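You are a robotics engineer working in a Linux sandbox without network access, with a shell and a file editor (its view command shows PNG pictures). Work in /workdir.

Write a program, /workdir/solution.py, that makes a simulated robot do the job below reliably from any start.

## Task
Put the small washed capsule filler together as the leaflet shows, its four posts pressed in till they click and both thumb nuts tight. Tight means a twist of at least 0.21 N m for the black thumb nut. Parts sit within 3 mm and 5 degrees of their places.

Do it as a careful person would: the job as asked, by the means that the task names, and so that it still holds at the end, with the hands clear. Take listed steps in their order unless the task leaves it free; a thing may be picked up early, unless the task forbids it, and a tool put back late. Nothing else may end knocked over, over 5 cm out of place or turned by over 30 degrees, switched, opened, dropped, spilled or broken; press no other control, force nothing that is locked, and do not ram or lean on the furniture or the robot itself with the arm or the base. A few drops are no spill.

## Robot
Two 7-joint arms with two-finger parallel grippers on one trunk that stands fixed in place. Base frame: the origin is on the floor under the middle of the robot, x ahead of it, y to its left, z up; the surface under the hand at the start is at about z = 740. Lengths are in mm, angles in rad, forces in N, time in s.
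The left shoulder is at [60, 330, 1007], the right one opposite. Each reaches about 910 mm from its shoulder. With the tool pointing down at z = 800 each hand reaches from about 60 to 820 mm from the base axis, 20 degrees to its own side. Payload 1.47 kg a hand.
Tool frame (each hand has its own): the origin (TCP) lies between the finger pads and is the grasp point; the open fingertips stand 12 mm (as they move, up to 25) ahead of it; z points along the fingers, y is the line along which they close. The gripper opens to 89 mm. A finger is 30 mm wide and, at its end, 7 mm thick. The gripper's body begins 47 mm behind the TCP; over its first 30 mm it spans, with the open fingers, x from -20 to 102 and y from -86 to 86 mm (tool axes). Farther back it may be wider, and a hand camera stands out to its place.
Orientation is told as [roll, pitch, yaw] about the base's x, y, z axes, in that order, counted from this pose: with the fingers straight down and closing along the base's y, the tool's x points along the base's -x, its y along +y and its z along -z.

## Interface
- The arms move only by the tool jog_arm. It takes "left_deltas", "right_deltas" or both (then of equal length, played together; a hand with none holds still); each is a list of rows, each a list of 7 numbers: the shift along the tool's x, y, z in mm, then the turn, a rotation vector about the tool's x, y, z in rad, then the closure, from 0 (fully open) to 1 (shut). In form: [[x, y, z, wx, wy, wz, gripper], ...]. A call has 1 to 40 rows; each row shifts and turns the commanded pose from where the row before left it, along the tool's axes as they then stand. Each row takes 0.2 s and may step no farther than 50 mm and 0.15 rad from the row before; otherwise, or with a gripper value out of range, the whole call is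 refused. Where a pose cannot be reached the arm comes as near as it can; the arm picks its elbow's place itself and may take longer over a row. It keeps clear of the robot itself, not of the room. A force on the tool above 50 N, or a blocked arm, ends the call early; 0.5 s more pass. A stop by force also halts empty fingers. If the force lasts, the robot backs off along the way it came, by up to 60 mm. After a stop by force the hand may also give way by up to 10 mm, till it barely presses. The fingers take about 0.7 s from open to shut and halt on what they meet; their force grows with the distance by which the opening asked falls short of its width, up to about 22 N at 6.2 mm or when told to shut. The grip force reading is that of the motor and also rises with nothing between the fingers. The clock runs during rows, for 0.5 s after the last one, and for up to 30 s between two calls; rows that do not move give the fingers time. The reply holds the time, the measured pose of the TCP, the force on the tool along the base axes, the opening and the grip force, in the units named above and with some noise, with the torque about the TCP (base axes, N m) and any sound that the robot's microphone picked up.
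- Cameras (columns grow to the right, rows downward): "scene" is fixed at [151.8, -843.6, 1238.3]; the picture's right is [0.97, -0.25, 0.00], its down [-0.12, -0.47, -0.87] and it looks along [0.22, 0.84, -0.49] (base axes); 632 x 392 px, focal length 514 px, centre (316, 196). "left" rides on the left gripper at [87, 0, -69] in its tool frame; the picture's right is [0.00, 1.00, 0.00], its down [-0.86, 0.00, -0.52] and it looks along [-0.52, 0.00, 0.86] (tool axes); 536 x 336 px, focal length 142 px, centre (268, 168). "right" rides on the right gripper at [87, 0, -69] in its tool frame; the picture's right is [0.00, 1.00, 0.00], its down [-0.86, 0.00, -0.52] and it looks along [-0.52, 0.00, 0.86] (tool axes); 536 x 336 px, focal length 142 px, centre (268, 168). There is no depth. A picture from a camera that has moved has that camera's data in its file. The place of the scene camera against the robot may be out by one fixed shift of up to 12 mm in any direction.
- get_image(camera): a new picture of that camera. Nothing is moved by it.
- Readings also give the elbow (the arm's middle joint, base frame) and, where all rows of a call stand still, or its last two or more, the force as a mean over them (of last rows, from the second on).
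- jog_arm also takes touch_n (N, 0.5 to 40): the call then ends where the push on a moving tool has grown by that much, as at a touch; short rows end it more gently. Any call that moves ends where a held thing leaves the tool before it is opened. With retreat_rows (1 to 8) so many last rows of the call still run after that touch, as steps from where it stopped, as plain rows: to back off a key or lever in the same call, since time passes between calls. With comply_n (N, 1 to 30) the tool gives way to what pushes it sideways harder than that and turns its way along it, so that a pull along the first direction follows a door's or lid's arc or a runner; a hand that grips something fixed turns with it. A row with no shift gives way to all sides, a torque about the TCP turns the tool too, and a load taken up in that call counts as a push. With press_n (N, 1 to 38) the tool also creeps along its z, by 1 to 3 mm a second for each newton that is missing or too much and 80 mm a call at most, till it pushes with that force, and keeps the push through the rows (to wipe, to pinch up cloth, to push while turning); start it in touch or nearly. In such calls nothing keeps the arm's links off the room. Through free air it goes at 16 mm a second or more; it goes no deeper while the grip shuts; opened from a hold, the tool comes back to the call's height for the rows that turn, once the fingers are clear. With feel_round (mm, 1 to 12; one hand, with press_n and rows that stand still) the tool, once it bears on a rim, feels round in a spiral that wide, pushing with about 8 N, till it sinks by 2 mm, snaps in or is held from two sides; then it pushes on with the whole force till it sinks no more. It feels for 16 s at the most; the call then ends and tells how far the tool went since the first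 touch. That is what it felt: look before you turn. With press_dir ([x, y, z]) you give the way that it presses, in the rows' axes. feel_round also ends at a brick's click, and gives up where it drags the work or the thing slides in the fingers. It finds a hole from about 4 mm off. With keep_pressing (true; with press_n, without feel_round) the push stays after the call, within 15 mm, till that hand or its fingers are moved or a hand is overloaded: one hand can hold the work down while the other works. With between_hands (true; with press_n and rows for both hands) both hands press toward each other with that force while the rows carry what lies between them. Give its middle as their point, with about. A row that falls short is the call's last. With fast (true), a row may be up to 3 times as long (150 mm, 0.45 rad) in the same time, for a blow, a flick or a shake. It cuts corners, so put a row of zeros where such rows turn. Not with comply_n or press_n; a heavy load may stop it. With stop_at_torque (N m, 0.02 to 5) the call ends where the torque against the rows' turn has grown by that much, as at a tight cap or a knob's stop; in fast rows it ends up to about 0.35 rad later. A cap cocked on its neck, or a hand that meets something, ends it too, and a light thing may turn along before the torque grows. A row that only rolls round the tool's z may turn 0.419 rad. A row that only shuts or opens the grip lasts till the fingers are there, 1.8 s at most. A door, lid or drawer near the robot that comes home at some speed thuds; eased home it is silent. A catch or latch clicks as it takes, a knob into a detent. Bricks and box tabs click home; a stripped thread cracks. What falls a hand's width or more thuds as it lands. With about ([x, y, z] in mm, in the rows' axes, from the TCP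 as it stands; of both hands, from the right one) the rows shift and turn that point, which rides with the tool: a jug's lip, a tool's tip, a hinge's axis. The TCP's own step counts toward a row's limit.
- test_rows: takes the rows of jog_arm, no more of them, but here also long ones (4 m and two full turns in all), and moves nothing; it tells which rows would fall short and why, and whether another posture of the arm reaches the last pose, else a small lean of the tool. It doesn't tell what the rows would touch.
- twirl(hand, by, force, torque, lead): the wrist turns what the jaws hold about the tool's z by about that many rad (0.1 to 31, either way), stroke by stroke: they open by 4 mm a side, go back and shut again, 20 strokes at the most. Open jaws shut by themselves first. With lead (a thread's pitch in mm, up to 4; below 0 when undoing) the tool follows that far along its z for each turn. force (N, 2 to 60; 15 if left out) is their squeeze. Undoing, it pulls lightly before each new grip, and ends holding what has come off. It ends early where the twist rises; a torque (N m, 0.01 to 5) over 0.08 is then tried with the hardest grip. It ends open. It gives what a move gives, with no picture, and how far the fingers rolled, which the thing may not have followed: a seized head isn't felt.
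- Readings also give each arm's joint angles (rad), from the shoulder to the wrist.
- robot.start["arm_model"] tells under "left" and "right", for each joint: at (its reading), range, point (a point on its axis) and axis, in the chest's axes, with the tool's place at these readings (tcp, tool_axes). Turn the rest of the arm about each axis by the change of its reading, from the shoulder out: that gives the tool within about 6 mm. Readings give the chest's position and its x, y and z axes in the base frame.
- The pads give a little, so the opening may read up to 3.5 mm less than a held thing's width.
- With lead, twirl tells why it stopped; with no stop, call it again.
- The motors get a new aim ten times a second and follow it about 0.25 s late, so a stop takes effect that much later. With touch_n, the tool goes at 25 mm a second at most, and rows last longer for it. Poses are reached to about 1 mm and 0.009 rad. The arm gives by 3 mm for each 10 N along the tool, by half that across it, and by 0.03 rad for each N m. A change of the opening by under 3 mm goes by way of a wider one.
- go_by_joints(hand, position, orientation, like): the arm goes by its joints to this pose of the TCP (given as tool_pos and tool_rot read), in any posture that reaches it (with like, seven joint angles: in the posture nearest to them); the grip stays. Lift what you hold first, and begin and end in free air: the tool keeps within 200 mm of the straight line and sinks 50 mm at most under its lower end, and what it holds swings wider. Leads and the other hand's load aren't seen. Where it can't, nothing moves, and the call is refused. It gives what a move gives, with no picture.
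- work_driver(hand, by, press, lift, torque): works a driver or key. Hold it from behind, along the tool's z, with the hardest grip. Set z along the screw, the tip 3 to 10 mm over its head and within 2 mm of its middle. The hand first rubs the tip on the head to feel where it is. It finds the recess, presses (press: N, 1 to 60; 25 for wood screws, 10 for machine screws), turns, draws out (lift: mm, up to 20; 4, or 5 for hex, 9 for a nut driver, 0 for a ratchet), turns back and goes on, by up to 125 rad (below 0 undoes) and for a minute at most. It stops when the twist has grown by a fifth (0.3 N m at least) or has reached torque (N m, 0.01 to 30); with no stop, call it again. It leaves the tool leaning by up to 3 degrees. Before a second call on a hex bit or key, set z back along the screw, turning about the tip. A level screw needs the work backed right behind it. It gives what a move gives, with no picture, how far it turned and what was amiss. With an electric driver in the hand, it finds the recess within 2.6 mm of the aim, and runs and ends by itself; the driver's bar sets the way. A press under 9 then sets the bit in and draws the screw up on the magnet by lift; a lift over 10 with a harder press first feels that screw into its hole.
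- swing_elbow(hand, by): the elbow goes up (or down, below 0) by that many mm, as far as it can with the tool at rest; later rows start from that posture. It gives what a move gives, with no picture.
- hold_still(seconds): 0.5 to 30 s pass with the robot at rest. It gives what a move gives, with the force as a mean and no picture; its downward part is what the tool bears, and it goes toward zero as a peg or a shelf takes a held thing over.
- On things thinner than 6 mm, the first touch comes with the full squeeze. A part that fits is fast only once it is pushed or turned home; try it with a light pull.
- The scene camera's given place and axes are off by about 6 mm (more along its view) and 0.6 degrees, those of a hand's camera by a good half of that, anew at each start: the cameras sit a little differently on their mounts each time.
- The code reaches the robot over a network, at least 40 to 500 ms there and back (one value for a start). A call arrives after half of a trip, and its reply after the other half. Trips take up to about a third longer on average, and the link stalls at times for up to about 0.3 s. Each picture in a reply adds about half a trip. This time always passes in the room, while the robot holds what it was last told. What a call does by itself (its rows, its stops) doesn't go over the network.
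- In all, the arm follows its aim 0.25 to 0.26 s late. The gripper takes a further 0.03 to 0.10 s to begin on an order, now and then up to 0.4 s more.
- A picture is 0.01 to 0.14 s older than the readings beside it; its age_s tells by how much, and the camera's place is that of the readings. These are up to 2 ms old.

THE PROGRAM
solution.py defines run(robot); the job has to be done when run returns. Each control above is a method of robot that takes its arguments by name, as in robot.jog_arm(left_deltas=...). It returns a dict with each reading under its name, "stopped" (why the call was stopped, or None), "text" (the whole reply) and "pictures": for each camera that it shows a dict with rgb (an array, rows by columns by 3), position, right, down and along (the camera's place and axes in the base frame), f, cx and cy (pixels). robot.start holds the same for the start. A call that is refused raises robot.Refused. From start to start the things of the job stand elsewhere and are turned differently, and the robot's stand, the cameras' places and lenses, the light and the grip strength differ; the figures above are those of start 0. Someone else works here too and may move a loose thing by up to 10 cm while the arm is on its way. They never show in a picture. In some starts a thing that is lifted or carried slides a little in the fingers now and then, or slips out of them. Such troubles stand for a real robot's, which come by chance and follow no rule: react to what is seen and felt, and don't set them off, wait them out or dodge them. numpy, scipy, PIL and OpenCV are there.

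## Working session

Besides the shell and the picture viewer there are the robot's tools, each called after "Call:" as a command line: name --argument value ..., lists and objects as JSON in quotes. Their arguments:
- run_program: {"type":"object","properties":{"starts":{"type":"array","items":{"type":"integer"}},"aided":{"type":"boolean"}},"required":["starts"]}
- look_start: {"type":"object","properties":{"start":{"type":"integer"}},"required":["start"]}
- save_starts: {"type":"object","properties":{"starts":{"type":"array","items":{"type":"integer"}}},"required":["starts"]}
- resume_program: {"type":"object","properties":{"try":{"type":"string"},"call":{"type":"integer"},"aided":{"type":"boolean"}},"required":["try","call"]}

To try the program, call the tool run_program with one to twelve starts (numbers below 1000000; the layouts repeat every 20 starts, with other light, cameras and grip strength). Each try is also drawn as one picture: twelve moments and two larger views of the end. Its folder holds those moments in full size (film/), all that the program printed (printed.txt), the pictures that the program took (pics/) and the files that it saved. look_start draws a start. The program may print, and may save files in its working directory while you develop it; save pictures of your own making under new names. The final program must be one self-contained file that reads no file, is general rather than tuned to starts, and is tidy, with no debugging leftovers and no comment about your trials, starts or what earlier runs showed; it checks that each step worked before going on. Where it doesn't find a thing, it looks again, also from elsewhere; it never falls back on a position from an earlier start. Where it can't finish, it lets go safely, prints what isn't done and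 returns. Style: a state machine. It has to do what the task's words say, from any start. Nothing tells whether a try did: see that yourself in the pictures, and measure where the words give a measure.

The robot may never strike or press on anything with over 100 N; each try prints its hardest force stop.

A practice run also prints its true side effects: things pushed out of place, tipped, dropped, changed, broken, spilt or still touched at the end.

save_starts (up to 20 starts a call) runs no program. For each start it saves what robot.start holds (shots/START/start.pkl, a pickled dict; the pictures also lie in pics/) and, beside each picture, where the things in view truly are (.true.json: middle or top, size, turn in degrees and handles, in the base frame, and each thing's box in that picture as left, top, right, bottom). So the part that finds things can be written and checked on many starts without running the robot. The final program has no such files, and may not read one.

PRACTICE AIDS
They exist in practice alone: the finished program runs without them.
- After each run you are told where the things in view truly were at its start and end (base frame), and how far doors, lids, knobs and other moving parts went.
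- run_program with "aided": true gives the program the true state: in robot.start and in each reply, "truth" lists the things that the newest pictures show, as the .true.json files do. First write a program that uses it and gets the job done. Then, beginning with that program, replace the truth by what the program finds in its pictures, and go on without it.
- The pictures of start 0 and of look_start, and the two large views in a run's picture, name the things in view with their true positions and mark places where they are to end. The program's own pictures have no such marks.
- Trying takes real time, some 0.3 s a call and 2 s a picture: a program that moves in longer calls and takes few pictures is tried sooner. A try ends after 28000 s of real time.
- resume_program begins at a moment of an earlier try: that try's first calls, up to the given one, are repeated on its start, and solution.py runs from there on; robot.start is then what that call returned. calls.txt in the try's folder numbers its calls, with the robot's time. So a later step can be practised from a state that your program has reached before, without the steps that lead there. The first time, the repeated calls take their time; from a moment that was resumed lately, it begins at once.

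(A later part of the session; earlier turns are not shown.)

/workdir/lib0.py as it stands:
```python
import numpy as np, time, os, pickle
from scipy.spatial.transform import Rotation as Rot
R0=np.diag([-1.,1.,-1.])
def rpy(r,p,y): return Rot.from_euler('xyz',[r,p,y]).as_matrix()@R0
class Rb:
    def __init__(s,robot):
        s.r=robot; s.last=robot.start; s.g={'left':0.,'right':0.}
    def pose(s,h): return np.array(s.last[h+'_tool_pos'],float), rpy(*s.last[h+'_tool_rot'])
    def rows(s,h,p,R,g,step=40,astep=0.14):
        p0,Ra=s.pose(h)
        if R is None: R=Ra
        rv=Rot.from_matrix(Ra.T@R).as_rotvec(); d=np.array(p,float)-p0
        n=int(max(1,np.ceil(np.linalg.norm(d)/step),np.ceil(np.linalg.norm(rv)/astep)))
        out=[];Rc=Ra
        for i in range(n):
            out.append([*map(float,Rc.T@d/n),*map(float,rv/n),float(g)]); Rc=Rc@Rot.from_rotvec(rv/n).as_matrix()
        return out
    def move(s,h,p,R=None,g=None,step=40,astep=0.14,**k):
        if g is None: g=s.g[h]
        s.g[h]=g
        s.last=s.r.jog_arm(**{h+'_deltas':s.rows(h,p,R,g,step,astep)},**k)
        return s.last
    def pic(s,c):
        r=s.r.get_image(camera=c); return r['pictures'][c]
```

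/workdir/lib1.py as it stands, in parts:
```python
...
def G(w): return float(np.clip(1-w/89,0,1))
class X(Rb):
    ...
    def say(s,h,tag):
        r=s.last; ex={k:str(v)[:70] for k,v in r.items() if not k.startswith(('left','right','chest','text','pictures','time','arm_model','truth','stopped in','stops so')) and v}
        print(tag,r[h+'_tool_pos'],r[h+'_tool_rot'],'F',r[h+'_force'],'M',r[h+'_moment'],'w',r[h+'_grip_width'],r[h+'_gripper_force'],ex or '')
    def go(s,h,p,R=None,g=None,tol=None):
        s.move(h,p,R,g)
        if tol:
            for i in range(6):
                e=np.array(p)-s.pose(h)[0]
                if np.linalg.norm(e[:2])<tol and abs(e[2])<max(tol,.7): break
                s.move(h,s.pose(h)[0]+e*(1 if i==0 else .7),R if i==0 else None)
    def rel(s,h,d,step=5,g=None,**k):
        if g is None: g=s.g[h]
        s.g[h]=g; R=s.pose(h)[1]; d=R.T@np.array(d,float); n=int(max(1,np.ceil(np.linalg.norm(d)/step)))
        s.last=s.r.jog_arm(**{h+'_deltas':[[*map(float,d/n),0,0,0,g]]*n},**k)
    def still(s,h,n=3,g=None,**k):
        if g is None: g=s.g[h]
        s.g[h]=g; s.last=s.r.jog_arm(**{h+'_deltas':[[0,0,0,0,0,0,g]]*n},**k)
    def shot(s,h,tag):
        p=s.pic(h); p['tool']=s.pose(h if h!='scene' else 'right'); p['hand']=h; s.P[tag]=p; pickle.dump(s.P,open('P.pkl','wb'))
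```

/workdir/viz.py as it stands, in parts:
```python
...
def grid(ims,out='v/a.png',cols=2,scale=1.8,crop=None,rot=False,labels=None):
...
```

Call:
resume_program --try "009_start0" --call 272

```text
start 0: the program ran to its end; ended at 858 s after 141 calls; force stops 0; side effects: none; picture: runs/010_start0/film.png
truly, at the start (base frame, mm): coil spring middle [447.0, -358.0, 750.0], turned -159.0 degrees; coil spring middle [452.0, -269.0, 762.0], turned 39.0 degrees; coil spring middle [574.0, -269.0, 750.0], turned -166.0 degrees; coil spring middle [344.0, 12.0, 762.0], turned -73.0 degrees; ejector plate middle [537.0, 313.0, 760.0], turned -17.0 degrees; long hole plate middle [285.0, 10.0, 770.0], turned -90.0 degrees; small middle plate middle [275.0, 235.0, 768.0], turned -90.0 degrees; small capping plate middle [377.0, 235.0, 769.0], turned -90.0 degrees; small guard frame middle [344.0, -374.0, 752.0], turned -135.0 degrees; steel washer middle [447.0, -155.0, 761.0], turned -90.0 degrees; steel washer middle [447.0, -195.0, 761.0], turned -90.0 degrees; small blue tamper middle [510.0, -215.0, 770.0], turned -90.0 degrees; white scraper card middle [525.0, 10.0, 779.0], turned -90.0 degrees; guide post middle [345.0, -155.0, 795.0], turned -90.0 degrees; guide post middle [345.0, -195.0, 795.0], turned -90.0 degrees; guide post middle [345.0, -235.0, 795.0], turned -90.0 degrees
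truly, at the end (base frame, mm): coil spring middle [428.0, -61.0, 785.0], turned -57.0 degrees; ejector plate middle [445.0, 9.0, 778.0], turned -90.0 degrees; long hole plate middle [445.0, 10.0, 808.0], turned -90.0 degrees; small middle plate middle [275.0, 235.0, 768.0], turned -90.0 degrees; small capping plate middle [377.0, 235.0, 769.0], turned -90.0 degrees; small guard frame middle [345.0, -375.0, 752.0], turned -134.0 degrees; steel washer middle [422.0, -84.0, 825.0], turned -169.0 degrees; small blue tamper middle [510.0, -215.0, 770.0], turned -90.0 degrees; white scraper card middle [525.0, 10.0, 779.0], turned -90.0 degrees; guide post middle [464.0, 80.0, 802.0], turned -91.0 degrees; guide post middle [428.0, 80.0, 802.0], turned -91.0 degrees; guide post middle [464.0, -60.0, 802.0], turned -92.0 degrees; guide post middle [428.0, -60.0, 802.0], turned -91.0 degrees; black thumb nut middle [444.0, -94.0, 833.0], turned 28.0 degrees; black thumb nut middle [446.0, 122.0, 814.0], turned 21.0 degrees; small filler base middle [437.0, 10.0, 788.0], turned -90.0 degrees
ight hand): the force on the tool changed by as muc'}
feel 12.0 [445.2, -102.1, 832.1] [0.002, 0.003, -0.195] F [-0.5, 1.3, 1.0] M [-0.02, 0.02, 0.02] w 15.2 21.8 {'stopped': 'stopped in row 2 (right hand): it sank and bears again, or is held fro', 'the right tool went since the first touch': '[-0.4, -0.6, -11.1]'}
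down 12.0 [445.3, -102.1, 832.1] [0.002, 0.003, -0.195] F [-0.4, 0.4, 1.2] M [-0.01, 0.0, -0.02] w 15.2 22.1 
shut [346.0, -37.9, 781.1] [-0.004, 0.0, -0.298] F [-0.6, -0.3, -0.5] M [0.03, -0.02, 0.0] w 25.8 21.6 
down 5.4 [445.6, 121.9, 845.7] [0.003, 0.0, -0.299] F [0.5, 0.6, -0.3] M [0.05, -0.04, -0.01] w 25.8 21.8 
twirl 7.5 [446.1, 121.5, 843.6] [0.002, 0.002, 2.817] F [0.2, 0.0, 0.0] M [0.01, 0.0, 0.0] w 40.5 0.1 {'fingers rolled': '6.301', 'strokes': '3'}
['fingers rolled: 6.301', 'strokes: 3']
twirl 10.1 [445.2, 121.4, 841.0] [0.004, -0.007, 0.719] F [-0.5, 0.8, -0.6] M [-0.01, 0.06, 0.01] w 39.2 0.0 {'fingers rolled': '17.802', 'strokes': '7'}
['fingers rolled: 17.802', 'strokes: 7']
twirl 12.6 [445.1, 121.1, 838.5] [0.005, -0.012, 0.709] F [-0.4, -0.7, 1.1] M [0.02, -0.01, 0.02] w 40.7 0.0 {'fingers rolled': '15.708', 'strokes': '6'}
['fingers rolled: 15.708', 'strokes: 6']
twirl 15.4 [446.4, 121.3, 835.7] [-0.022, 0.007, 2.887] F [-0.3, -0.9, 0.2] M [0.01, -0.01, -0.01] w 39.3 0.1 {'stopped': 'the twist at the wrist rose to the torque asked for', 'fingers rolled': '13.456', 'strokes': '8'}
['fingers rolled: 13.456', 'strokes: 8', 'stopped: the twist at the wrist rose to the torque asked for']
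shut [496.6, -364.7, 769.0] [-0.003, -0.004, -0.3] F [0.6, 0.4, 0.1] M [0.0, -0.01, -0.01] w 27.7 21.7 
down -0.8 [447.0, -101.1, 851.8] [0.011, -0.004, -0.3] F [-1.6, -0.9, 5.5] M [-0.09, 0.06, -0.04] w 28.0 22.3 {'stopped': 'stopped in row 9 (right hand): the force on the tool changed by as muc'}
twirl -1.2 [446.2, -103.9, 852.2] [-0.014, 0.007, 2.82] F [0.3, 0.4, 1.0] M [0.01, -0.03, 0.04] w 41.7 0.1 {'fingers rolled': '6.301', 'strokes': '3'}
['fingers rolled: 6.301', 'strokes: 3']
twirl -7.0 [448.8, -104.0, 858.0] [-0.005, -0.007, 0.901] F [0.0, -0.7, 0.4] M [0.04, -0.01, -0.02] w 40.6 0.1 {'fingers rolled': '17.628', 'strokes': '7'}
['fingers rolled: 17.628', 'strokes: 7']
twirl -15.6 [453.3, -104.3, 866.6] [-0.002, 0.015, -2.077] F [0.7, -1.2, 0.0] M [0.02, 0.03, 0.01] w 0.2 18.3 {'stopped': 'the grip shut on nothing', 'fingers rolled': '15.533', 'strokes': '6'}
['fingers rolled: 15.533', 'strokes: 6', 'stopped: the grip shut on nothing']
```

```bash
cd /workdir; d=$(ls -d runs/* | tail -1); echo $d; cut -c1-330 $d/printed.txt | head -16
```

```text
runs/010_start0
shut [447.1, -154.6, 783.3] [0.002, 0.002, -0.199] F [0.0, -0.2, -0.9] M [0.0, 0.01, -0.01] w 15.4 21.7 
up [445.8, -154.6, 792.6] [0.002, 0.002, -0.199] F [-0.7, -0.9, -0.1] M [0.03, 0.05, 0.02] w 15.4 20.9 
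down 0.1 [445.0, 121.1, 845.2] [0.002, -0.003, -0.199] F [-0.3, 0.0, 0.5] M [-0.03, -0.01, -0.01] w 15.4 22.1 {'stopped': 'stopped in row 7 (right hand): the force on the tool changed by as muc'}
feel 13.1 [446.0, 121.7, 832.2] [-0.002, 0.0, -0.198] F [0.1, 0.0, 0.5] M [0.01, 0.02, 0.04] w 15.4 22.1 {'stopped': 'stopped in row 2 (right hand): it sank and bears again, or is held fro', 'the right tool went since the first touch': '[1.0, 0.4, -12.7]'}
down 12.2 [446.0, 121.6, 833.1] [-0.004, -0.002, -0.198] F [0.5, -0.1, -0.2] M [0.02, -0.01, 0.01] w 15.4 22.3 
shut [446.4, -195.1, 782.1] [0.007, -0.003, -0.201] F [-0.3, 0.3, -0.1] M [-0.01, 0.0, 0.01] w 15.8 22.0 
up [447.1, -196.0, 791.8] [0.007, -0.003, -0.201] F [-0.4, 0.1, -0.8] M [-0.02, 0.02, -0.01] w 15.8 22.1 
down 0.6 [445.6, -101.5, 843.5] [-0.005, 0.0, -0.193] F [-0.1, -0.6, -0.1] M [0.02, 0.0, -0.04] w 15.8 21.9 {'stopped': 'stopped in row 8 (right hand): the force on the tool changed by as muc'}
feel 12.0 [445.2, -102.1, 832.1] [0.002, 0.003, -0.195] F [-0.5, 1.3, 1.0] M [-0.02, 0.02, 0.02] w 15.2 21.8 {'stopped': 'stopped in row 2 (right hand): it sank and bears again, or is held fro', 'the right tool went since the first touch': '[-0.4, -0.6, -11.1]'}
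down 12.0 [445.3, -102.1, 832.1] [0.002, 0.003, -0.195] F [-0.4, 0.4, 1.2] M [-0.01, 0.0, -0.02] w 15.2 22.1 
shut [346.0, -37.9, 781.1] [-0.004, 0.0, -0.298] F [-0.6, -0.3, -0.5] M [0.03, -0.02, 0.0] w 25.8 21.6 
down 5.4 [445.6, 121.9, 845.7] [0.003, 0.0, -0.299] F [0.5, 0.6, -0.3] M [0.05, -0.04, -0.01] w 25.8 21.8 
twirl 7.5 [446.1, 121.5, 843.6] [0.002, 0.002, 2.817] F [0.2, 0.0, 0.0] M [0.01, 0.0, 0.0] w 40.5 0.1 {'fingers rolled': '6.301', 'strokes': '3'}
['fingers rolled: 6.301', 'strokes: 3']
twirl 10.1 [445.2, 121.4, 841.0] [0.004, -0.007, 0.719] F [-0.5, 0.8, -0.6] M [-0.01, 0.06, 0.01] w 39.2 0.0 {'fingers rolled': '17.802', 'strokes': '7'}
['fingers rolled: 17.802', 'strokes: 7']
```

```bash
cd /workdir
grep -n twirl runs/010_start0/calls.txt; python - <<'E'
from viz import *
P=pickle.load(open('runs/010_start0/P.pkl','rb'))
K=('w0a','w0b','w0c','w0f','n0b','n0c','n0d','n0e3','n0f','n1d','n1e0','n1e1')
grid([P[k]['rgb'] for k in K],cols=4,scale=2.9,crop=(190,110,346,240),labels=K)
E
```

```text
369:369 475.1 s twirl
371:371 536.4 s twirl
373:373 596.9 s twirl
375:375 672.8 s twirl
405:405 723.7 s twirl
407:407 784.7 s twirl
409:409 854.4 s twirl
```

View /workdir/v/a.png

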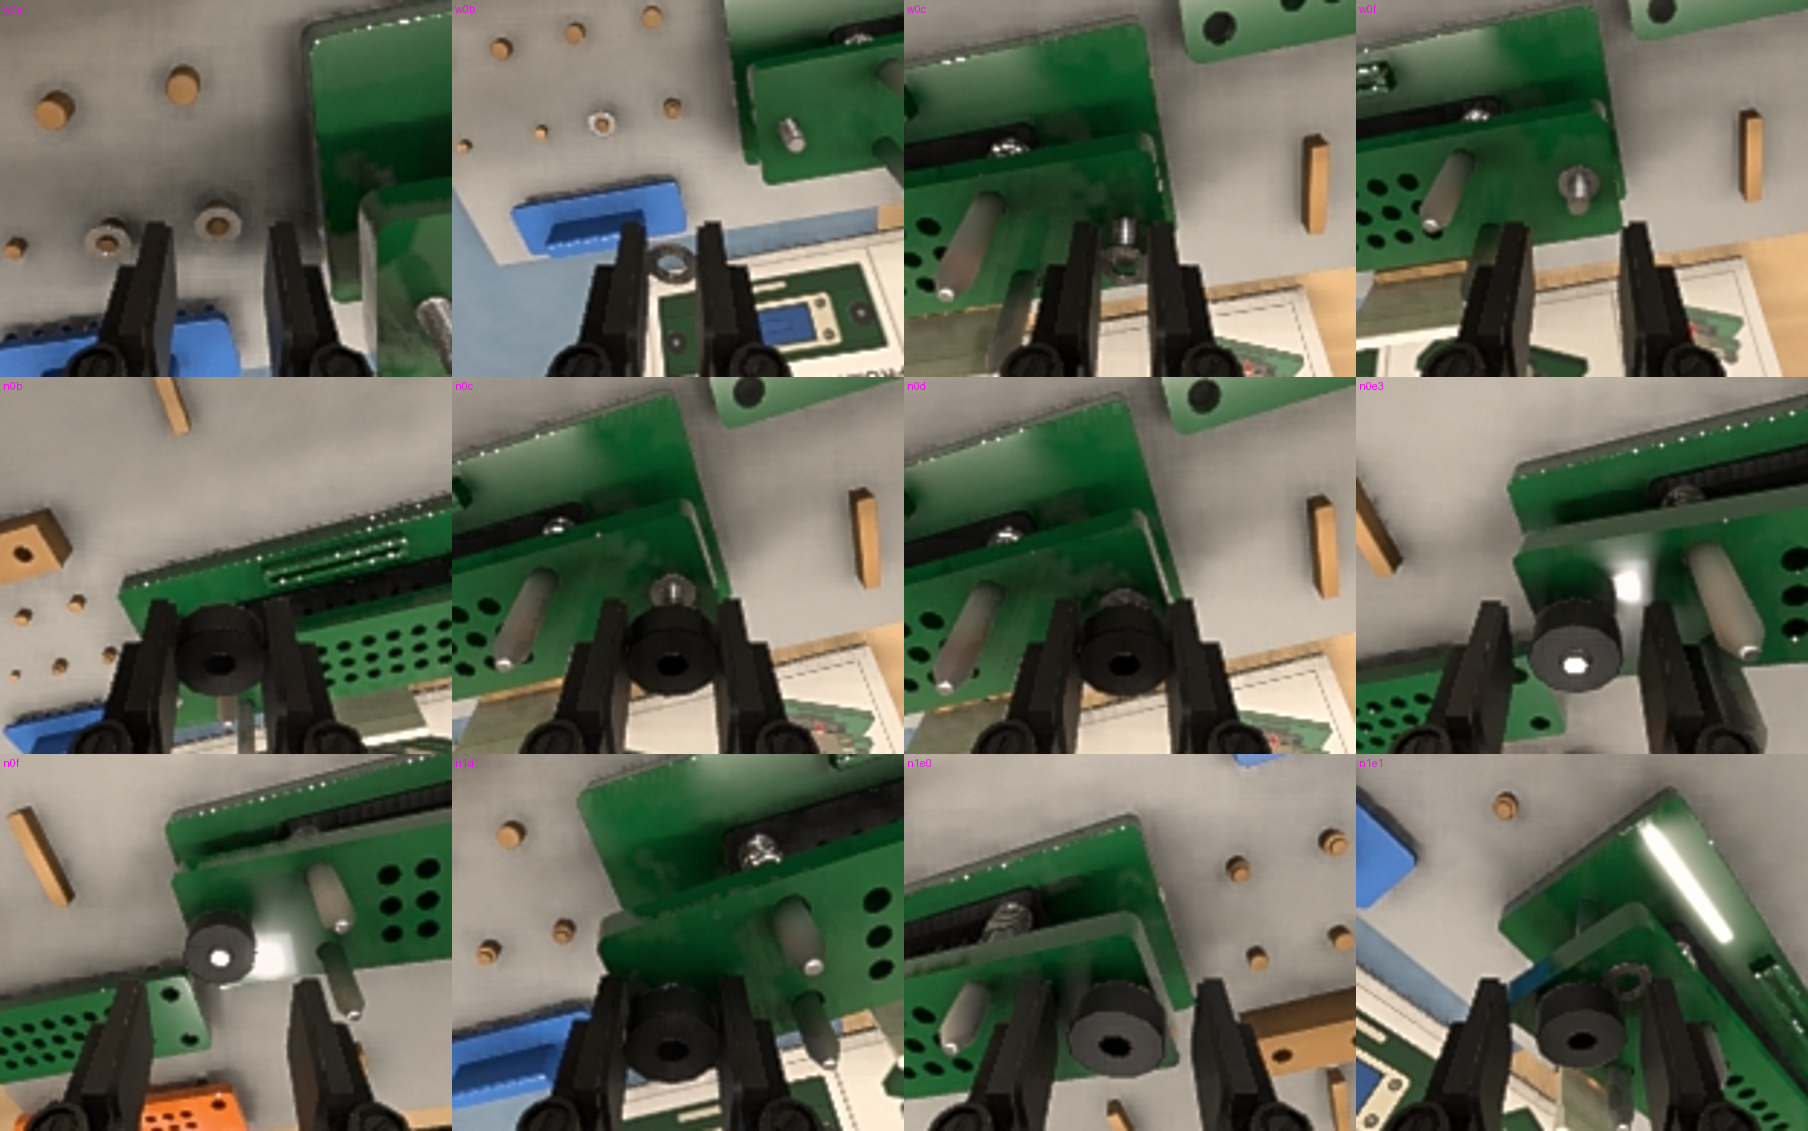

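```bash
cd /workdir
cat > solution.py <<'E'
import sys; sys.path.insert(0,'/workdir')
from lib1 import *
def run(robot):
    b=X(robot); h='right'; b.g[h]=1; R=rpy(0,0,-0.3); z0=851.1
    def D(): return z0-b.pose(h)[0][2]
    def tw(by,tq=.3,lead=1.25,force=15):
        t=time.time(); b.last=robot.twirl(hand=h,by=by,force=force,torque=tq,lead=lead); b.say(h,f'twirl {by} {D():.1f} {time.time()-t:.0f}s'); b.g[h]=G(b.last[h+'_grip_width'])
    def back(p):
        yaw=b.last[h+'_tool_rot'][2]; yaw=yaw-2*np.pi*(yaw>1.2)
        for y in np.linspace(yaw,-.3,4)[1:]: b.go(h,p,rpy(0,0,y))
    b.rel(h,[0,0,-8],.5,touch_n=3); b.say(h,f'down {D():.1f}'); b.still(h,4,press_n=4); b.say(h,f'press {D():.1f}')
    b.rel(h,[0,0,2],.5,touch_n=3); b.say(h,f'pull {D():.1f}'); b.still(h,4,press_n=3)
    tw(6.28); b.shot(h,'a'); tw(12.56); b.shot(h,'b')
    tw(max(.2,(12.3-D())/1.25*6.28)); b.shot(h,'c')
    z1=b.pose(h)[0][2]; b.rel(h,[0,0,60],10); back([445,122,920]); b.go(h,[480,10,920],R); b.shot(h,'one')
    x,y,z=496.6,-364.6,740; zt=z+4+24.7
    b.go(h,[x,y,900],R,G(42)); b.go(h,[x,y,zt+25],R,tol=.6); b.go(h,[x,y,zt],R,tol=.4)
    b.still(h,1,g=1); off=np.array([0,0,z-b.pose(h)[0][2]])
    b.rel(h,[0,0,10],2); b.rel(h,[0,0,900-b.pose(h)[0][2]],20)
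    tg=np.array([445.4+1.6,-102,822])-off; z0=tg[2]
    b.go(h,tg+[0,0,55],R); b.go(h,tg+[0,0,12],R); b.go(h,tg+[0,0,2.5],R,tol=.4)
    b.rel(h,[0,0,-14],.5,touch_n=3); b.say(h,f'down {D():.1f}')
    if D()<3: b.still(h,2,press_n=4,feel_round=3); b.say(h,f'feel {D():.1f}')
    for k in range(4):
        tw(31)
        if b.last['stopped']: break
    b.shot(h,'d'); tw(1); b.rel(h,[0,0,60],10); back([445,-102,920]); b.go(h,[445.4,122.2,920],R,G(42)); b.go(h,[445.4,122.2,z1],R,tol=.4); z0=851.1
    tw(31); tw(1); b.shot(h,'e'); b.rel(h,[0,0,60],10); back([445,122,920]); b.go(h,[480,10,920],R); b.shot(h,'two')
E
```

```text
(no output)
```

Call:
resume_program --try "010_start0" --call 367

```text
start 0: the program ran to its end; ended at 857 s after 63 calls; force stops 0; side effects: none; picture: runs/011_start0/film.png
truly, at the start (base frame, mm): coil spring middle [447.0, -358.0, 750.0], turned -159.0 degrees; coil spring middle [452.0, -269.0, 762.0], turned 39.0 degrees; coil spring middle [574.0, -269.0, 750.0], turned -166.0 degrees; coil spring middle [344.0, 12.0, 762.0], turned -73.0 degrees; ejector plate middle [537.0, 313.0, 760.0], turned -17.0 degrees; long hole plate middle [285.0, 10.0, 770.0], turned -90.0 degrees; small middle plate middle [275.0, 235.0, 768.0], turned -90.0 degrees; small capping plate middle [377.0, 235.0, 769.0], turned -90.0 degrees; small guard frame middle [344.0, -374.0, 752.0], turned -135.0 degrees; steel washer middle [447.0, -155.0, 761.0], turned -90.0 degrees; steel washer middle [447.0, -195.0, 761.0], turned -90.0 degrees; small blue tamper middle [510.0, -215.0, 770.0], turned -90.0 degrees; white scraper card middle [525.0, 10.0, 779.0], turned -90.0 degrees; guide post middle [345.0, -155.0, 795.0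], turned -90.0 degrees; guide post middle [345.0, -195.0, 795.0], turned -90.0 degrees; guide post middle [345.0, -235.0, 795.0], turned -90.0 degrees
truly, at the end (base frame, mm): coil spring middle [425.0, 78.0, 785.0], turned 132.0 degrees; ejector plate middle [441.0, 6.0, 778.0], turned -92.0 degrees; long hole plate middle [442.0, 7.0, 801.0], turned -92.0 degrees; small middle plate middle [275.0, 235.0, 768.0], turned -90.0 degrees; small capping plate middle [377.0, 235.0, 769.0], turned -90.0 degrees; small guard frame middle [345.0, -375.0, 752.0], turned -134.0 degrees; small blue tamper middle [510.0, -215.0, 770.0], turned -90.0 degrees; white scraper card middle [525.0, 10.0, 779.0], turned -90.0 degrees; guide post middle [462.0, 76.0, 802.0], turned -92.0 degrees; guide post middle [426.0, 77.0, 802.0], turned -92.0 degrees; guide post middle [457.0, -64.0, 802.0], turned -94.0 degrees; guide post middle [421.0, -63.0, 802.0], turned -92.0 degrees; black thumb nut middle [438.0, -105.0, 816.0], turned 110.0 degrees; black thumb nut middle [445.0, 119.0, 816.0], turned -86.0 degrees; small filler base middle [432.0, 7.0, 788.0], turned -92.0 degrees; grey work board middle [385.0, 10.0, 757.0], turned -90.0 degrees
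ht hand): the force on the tool changed by as muc'}
press 7.0 [445.3, 122.0, 844.1] [0.004, 0.002, -0.299] F [-1.9, -2.0, 4.3] M [-0.06, 0.03, -0.02] w 25.9 21.6 
pull 6.9 [445.3, 122.0, 844.2] [0.004, 0.002, -0.299] F [1.2, -0.6, 0.1] M [0.02, 0.02, 0.02] w 25.9 22.2 {'stopped': 'stopped in row 3 (right hand): the force on the tool changed by as muc'}
twirl 6.28 8.1 25s [444.5, 120.9, 843.0] [-0.002, -0.002, 2.846] F [-0.8, -0.8, 0.6] M [0.02, -0.05, 0.0] w 40.3 0.2 {'fingers rolled': '6.283', 'strokes': '3'}
twirl 12.56 9.4 54s [445.3, 121.4, 841.7] [-0.002, 0.005, 2.84] F [-0.3, 0.4, -0.7] M [-0.02, 0.03, 0.0] w 40.3 0.0 {'fingers rolled': '12.566', 'strokes': '6'}
twirl 14.56960000000012 11.3 64s [445.2, 121.6, 839.8] [-0.011, -0.002, 0.843] F [-0.3, -0.6, 0.0] M [0.0, 0.01, -0.04] w 39.3 0.1 {'fingers rolled': '14.573', 'strokes': '6'}
down -1.0 [445.9, -100.6, 852.1] [-0.012, 0.007, -0.279] F [-0.4, 0.2, 0.6] M [0.0, 0.01, -0.02] w 28.2 21.9 {'stopped': 'stopped in row 5 (right hand): the force on the tool changed by as muc'}
feel 6.8 [445.4, -102.7, 844.3] [-0.011, 0.007, -0.281] F [0.4, -0.4, 0.2] M [0.01, 0.03, 0.02] w 28.2 22.2 {'stopped': 'stopped in row 2 (right hand): it sank and bears again, or is held fro', 'the right tool went since the first touch': '[-1.1, -2.0, -7.6]'}
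twirl 31 10.1 75s [443.7, -103.3, 841.0] [0.005, 0.01, 0.061] F [-0.6, 0.6, -0.7] M [0.01, 0.02, -0.01] w 41.9 0.0 {'fingers rolled': '15.359', 'strokes': '6'}
twirl 31 11.6 81s [443.2, -104.7, 839.5] [0.021, 0.009, 0.235] F [-0.1, 0.3, -0.2] M [-0.01, 0.0, -0.02] w 41.9 0.0 {'fingers rolled': '15.533', 'strokes': '6'}
twirl 31 12.9 75s [438.4, -105.6, 838.2] [0.0, -0.017, 2.384] F [-0.9, -0.1, 0.1] M [-0.01, 0.0, -0.02] w 42.5 0.1 {'stopped': 'the twist at the wrist rose to the torque asked for', 'fingers rolled': '8.186', 'strokes': '5'}
twirl 1 12.9 19s [438.3, -105.5, 838.2] [-0.002, -0.016, 2.313] F [0.3, 0.1, 1.2] M [-0.03, 0.01, 0.0] w 39.4 0.1 {'stopped': 'the twist at the wrist rose to the torque asked for', 'fingers rolled': '0.017', 'strokes': '2'}
twirl 31 10.5 41s [444.7, 118.3, 840.6] [-0.009, 0.0, 2.021] F [-0.3, -0.1, -0.2] M [-0.02, -0.02, 0.07] w 42.1 0.1 {'stopped': 'the twist at the wrist rose to the torque asked for', 'fingers rolled': '4.573', 'strokes': '3'}
twirl 1 10.7 20s [444.9, 117.9, 840.4] [-0.009, 0.002, 2.002] F [-0.4, 0.6, 0.4] M [-0.02, 0.0, 0.0] w 39.2 0.1 {'stopped': 'the twist at the wrist rose to the torque asked for', 'strokes': '2'}
```

```bash
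cd /workdir; d=$(ls -d runs/* | tail -1); echo $d; cut -c1-300 $d/printed.txt | head -6; tail -1 $d/calls.txt
```

```text
runs/011_start0
down 6.9 [445.3, 122.0, 844.2] [0.004, 0.002, -0.299] F [0.1, 1.1, -0.4] M [0.01, 0.05, 0.0] w 25.9 21.9 {'stopped': 'stopped in row 4 (right hand): the force on the tool changed by as muc'}
press 7.0 [445.3, 122.0, 844.1] [0.004, 0.002, -0.299] F [-1.9, -2.0, 4.3] M [-0.06, 0.03, -0.02] w 25.9 21.6 
pull 6.9 [445.3, 122.0, 844.2] [0.004, 0.002, -0.299] F [1.2, -0.6, 0.1] M [0.02, 0.02, 0.02] w 25.9 22.2 {'stopped': 'stopped in row 3 (right hand): the force on the tool changed by as muc'}
twirl 6.28 8.1 25s [444.5, 120.9, 843.0] [-0.002, -0.002, 2.846] F [-0.8, -0.8, 0.6] M [0.02, -0.05, 0.0] w 40.3 0.2 {'fingers rolled': '6.283', 'strokes': '3'}
twirl 12.56 9.4 54s [445.3, 121.4, 841.7] [-0.002, 0.005, 2.84] F [-0.3, 0.4, -0.7] M [-0.02, 0.03, 0.0] w 40.3 0.0 {'fingers rolled': '12.566', 'strokes': '6'}
twirl 14.56960000000012 11.3 64s [445.2, 121.6, 839.8] [-0.011, -0.002, 0.843] F [-0.3, -0.6, 0.0] M [0.0, 0.01, -0.04] w 39.3 0.1 {'fingers rolled': '14.573', 'strokes': '6'}
430 856.6 s get_image
```

```bash
cd /workdir
mkdir -p src; cat > src/a_head.py <<'E'
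"""Assembles the small capsule filler in the order of its leaflet.

Lengths are in mm, angles in rad, forces in N.  A pose is a 4x4 matrix.
"""
import itertools
from dataclasses import dataclass, field

import cv2
import numpy as np
from scipy import ndimage
from scipy.optimize import least_squares
from scipy.spatial.transform import Rotation

PI = np.pi
UP = np.array([0.0, 0.0, 1.0])
HANDS = ("left", "right")


# ---------------------------------------------------------------- geometry

def frame(at=(0, 0, 0), turn=(0, 0, 0)):
    """The pose with this origin and this rotation vector (or arrays of them)."""
    at, turn = np.broadcast_arrays(np.asarray(at, float), np.asarray(turn, float))
    pose = np.zeros(at.shape[:-1] + (4, 4))
    pose[..., :3, :3] = Rotation.from_rotvec(turn.copy()).as_matrix()
    pose[..., :3, 3] = at
    pose[..., 3, 3] = 1
    return pose


def shift(x, y, z):
    return frame((x, y, z))


def about_x(angle):
    return frame(turn=(angle, 0, 0))


def about_y(angle):
    return frame(turn=(0, angle, 0))


def about_z(angle):
    return frame(turn=(0, 0, angle))


def inv(pose):
    return np.linalg.inv(pose)


def turned(pose, vectors):
    return np.asarray(vectors, float) @ np.swapaxes(pose[..., :3, :3], -1, -2)


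def placed(pose, points):
    origin = pose[:3, 3] if pose.ndim == 2 else pose[:, None, :3, 3]
    return turned(pose, points) + origin


def moved_to(pose, at):
    pose = pose.copy()
    pose[:3, 3] = at
    return pose


def raised(pose, by):
    return shift(0, 0, by) @ pose


def turn_of(pose):
    return Rotation.from_matrix(pose[..., :3, :3]).as_rotvec()


def norm(vectors):
    return np.linalg.norm(vectors, axis=-1)


def unit(vectors):
    return vectors / np.maximum(norm(vectors), 1e-9)[..., None]


def dot(a, b):
    return np.einsum("...i,...i->...", a, b)


def distance(a, b):
    return norm(a[:3, 3] - b[:3, 3])


def wrap(angle):
    return (angle + PI) % (2 * PI) - PI


def tilt(pose):
    """The angle between a pose's z and the vertical."""
    return np.arccos(np.clip(pose[2, 2], -1, 1))


def heading(pose):
    """The turn about the vertical that is left when a pose is stood upright."""
    return np.arctan2(pose[1, 0] - pose[0, 1], pose[0, 0] + pose[1, 1])


def upright(pose):
    return frame(pose[:3, 3], (0, 0, heading(pose)))


DOWN = about_y(PI)


def pointing_down(at, yaw):
    """The tool's pose with the fingers straight down."""
    return frame(at, (0, 0, yaw)) @ DOWN


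E
cat > src/d_hand.py <<'E'
# ---------------------------------------------------------------- the hands

class Hand:
    """One arm with its gripper and camera."""

    def __init__(self, robot, name, readings):
        self.robot, self.name, self.readings = robot, name, readings
        self.side = 1 if name == "left" else -1
        self.shoulder = np.add(readings["chest position"], robot.start["arm_model"][name]["point"][0])
        self.closure = 0.0
        self.mount = np.eye(4)
        self.offsets = []

    def read(self, what):
        return self.readings[f"{self.name}_{what}"]

    @property
    def pose(self):
        turn = Rotation.from_euler("xyz", self.read("tool_rot")).as_rotvec()
        return frame(self.read("tool_pos"), turn) @ DOWN

    @property
    def width(self):
        return self.read("grip_width")

    def azimuth(self, at):
        return np.arctan2(at[1] - self.shoulder[1], at[0] - self.shoulder[0])

    def winding(self, pose, near=PI - 0.6):
        """How far the wrist is wound in this pose; its joint allows about 0 to 2 pi."""
        angle = self.side * (heading(pose @ DOWN) - self.azimuth(pose[:3, 3]))
        return near + wrap(angle - near)

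    def path(self, start, goal, step=45.0):
        """Poses from start to goal, turning the way that the wrist's joint allows."""
        wound = self.winding(start, self.read("joint angles")[6] + PI) if start is None else self.winding(start)
        return wound

    def call(self, control, **arguments):
        reply = getattr(self.robot, control)(**arguments)
        self.readings.update(reply)
        return reply
E
cat > solution.py <<'E'
import sys; sys.path.insert(0,'/workdir')
from lib1 import *
def run(robot):
    t0=time.time(); b=X(robot); P=[]
    tr=robot.start['truth']; tr=tr['things'] if isinstance(tr,dict) else tr
    o=np.array([t for t in tr if t['name']=='long hole plate'][0]['centre'])-[285,10,770]; o[2]=0
    def shot(h,tag):
        r=robot.get_image(camera=h); p=r['pictures'][h]; p['tool']=b.pose(h); p['hand']=h; p['tag']=tag; p['truth']=r.get('truth'); p['w']=b.last[h+'_grip_width']; P.append(p)
    def look(h,at,yaw,dist,pitch=0,roll=0,tag=''):
        R=Rot.from_euler('z',yaw).as_matrix()@rpy(roll,pitch,0); d=R@np.array([-0.25,0,0.968])
        p=np.array(at,float)+o-d*dist-R@np.array([87,0,-69.])
        if p[2]<880: p=p+(-d)*(880-p[2])/(-d[2])
        b.move(h,p,R); b.still(h,1); shot(h,tag); e=np.linalg.norm(b.pose(h)[0]-p)
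        if e>12: print('short',h,tag,at,yaw,round(e))
    b.move('left',[330,480,1020],rpy(0,0,.5))
    for h,s in (('right',-1),('left',1)):
        for x,y in ((270,-370),(480,-370),(480,-200),(480,-30),(270,-30),(270,-200)) if s<0 else ((270,330),(480,330),(480,150),(270,150)):
            yaw=np.arctan2(y+o[1]-s*330,x+o[0]+40-60); look(h,(x,y,752),s*max(s*yaw+.1,0),200,tag='survey')
        for yaw,pitch,roll in ((0,.3,0),(.9,-.1,.35),(1.8,.2,-.35),(2.7,0,0)): look(h,(285,10,776),s*yaw,160,pitch,roll*s,'cal')
        if s<0:
            r=robot.test_rows(right_deltas=[[0,0,-50,0,0,1.5,0],[-900,0,0,0,0,0,0]]); print({k:v for k,v in r.items() if k!='text'})
            r=robot.test_rows(right_deltas=[[0,0,-50,0,0,-1.,0]]); print({k:v for k,v in r.items() if k!='text'})
            b.move(h,[330,-480,1020],rpy(0,0,-.7))
    pickle.dump(P,open('P.pkl','wb')); print('real',t0,time.time()-t0)
E
```

```text
(no output)
```

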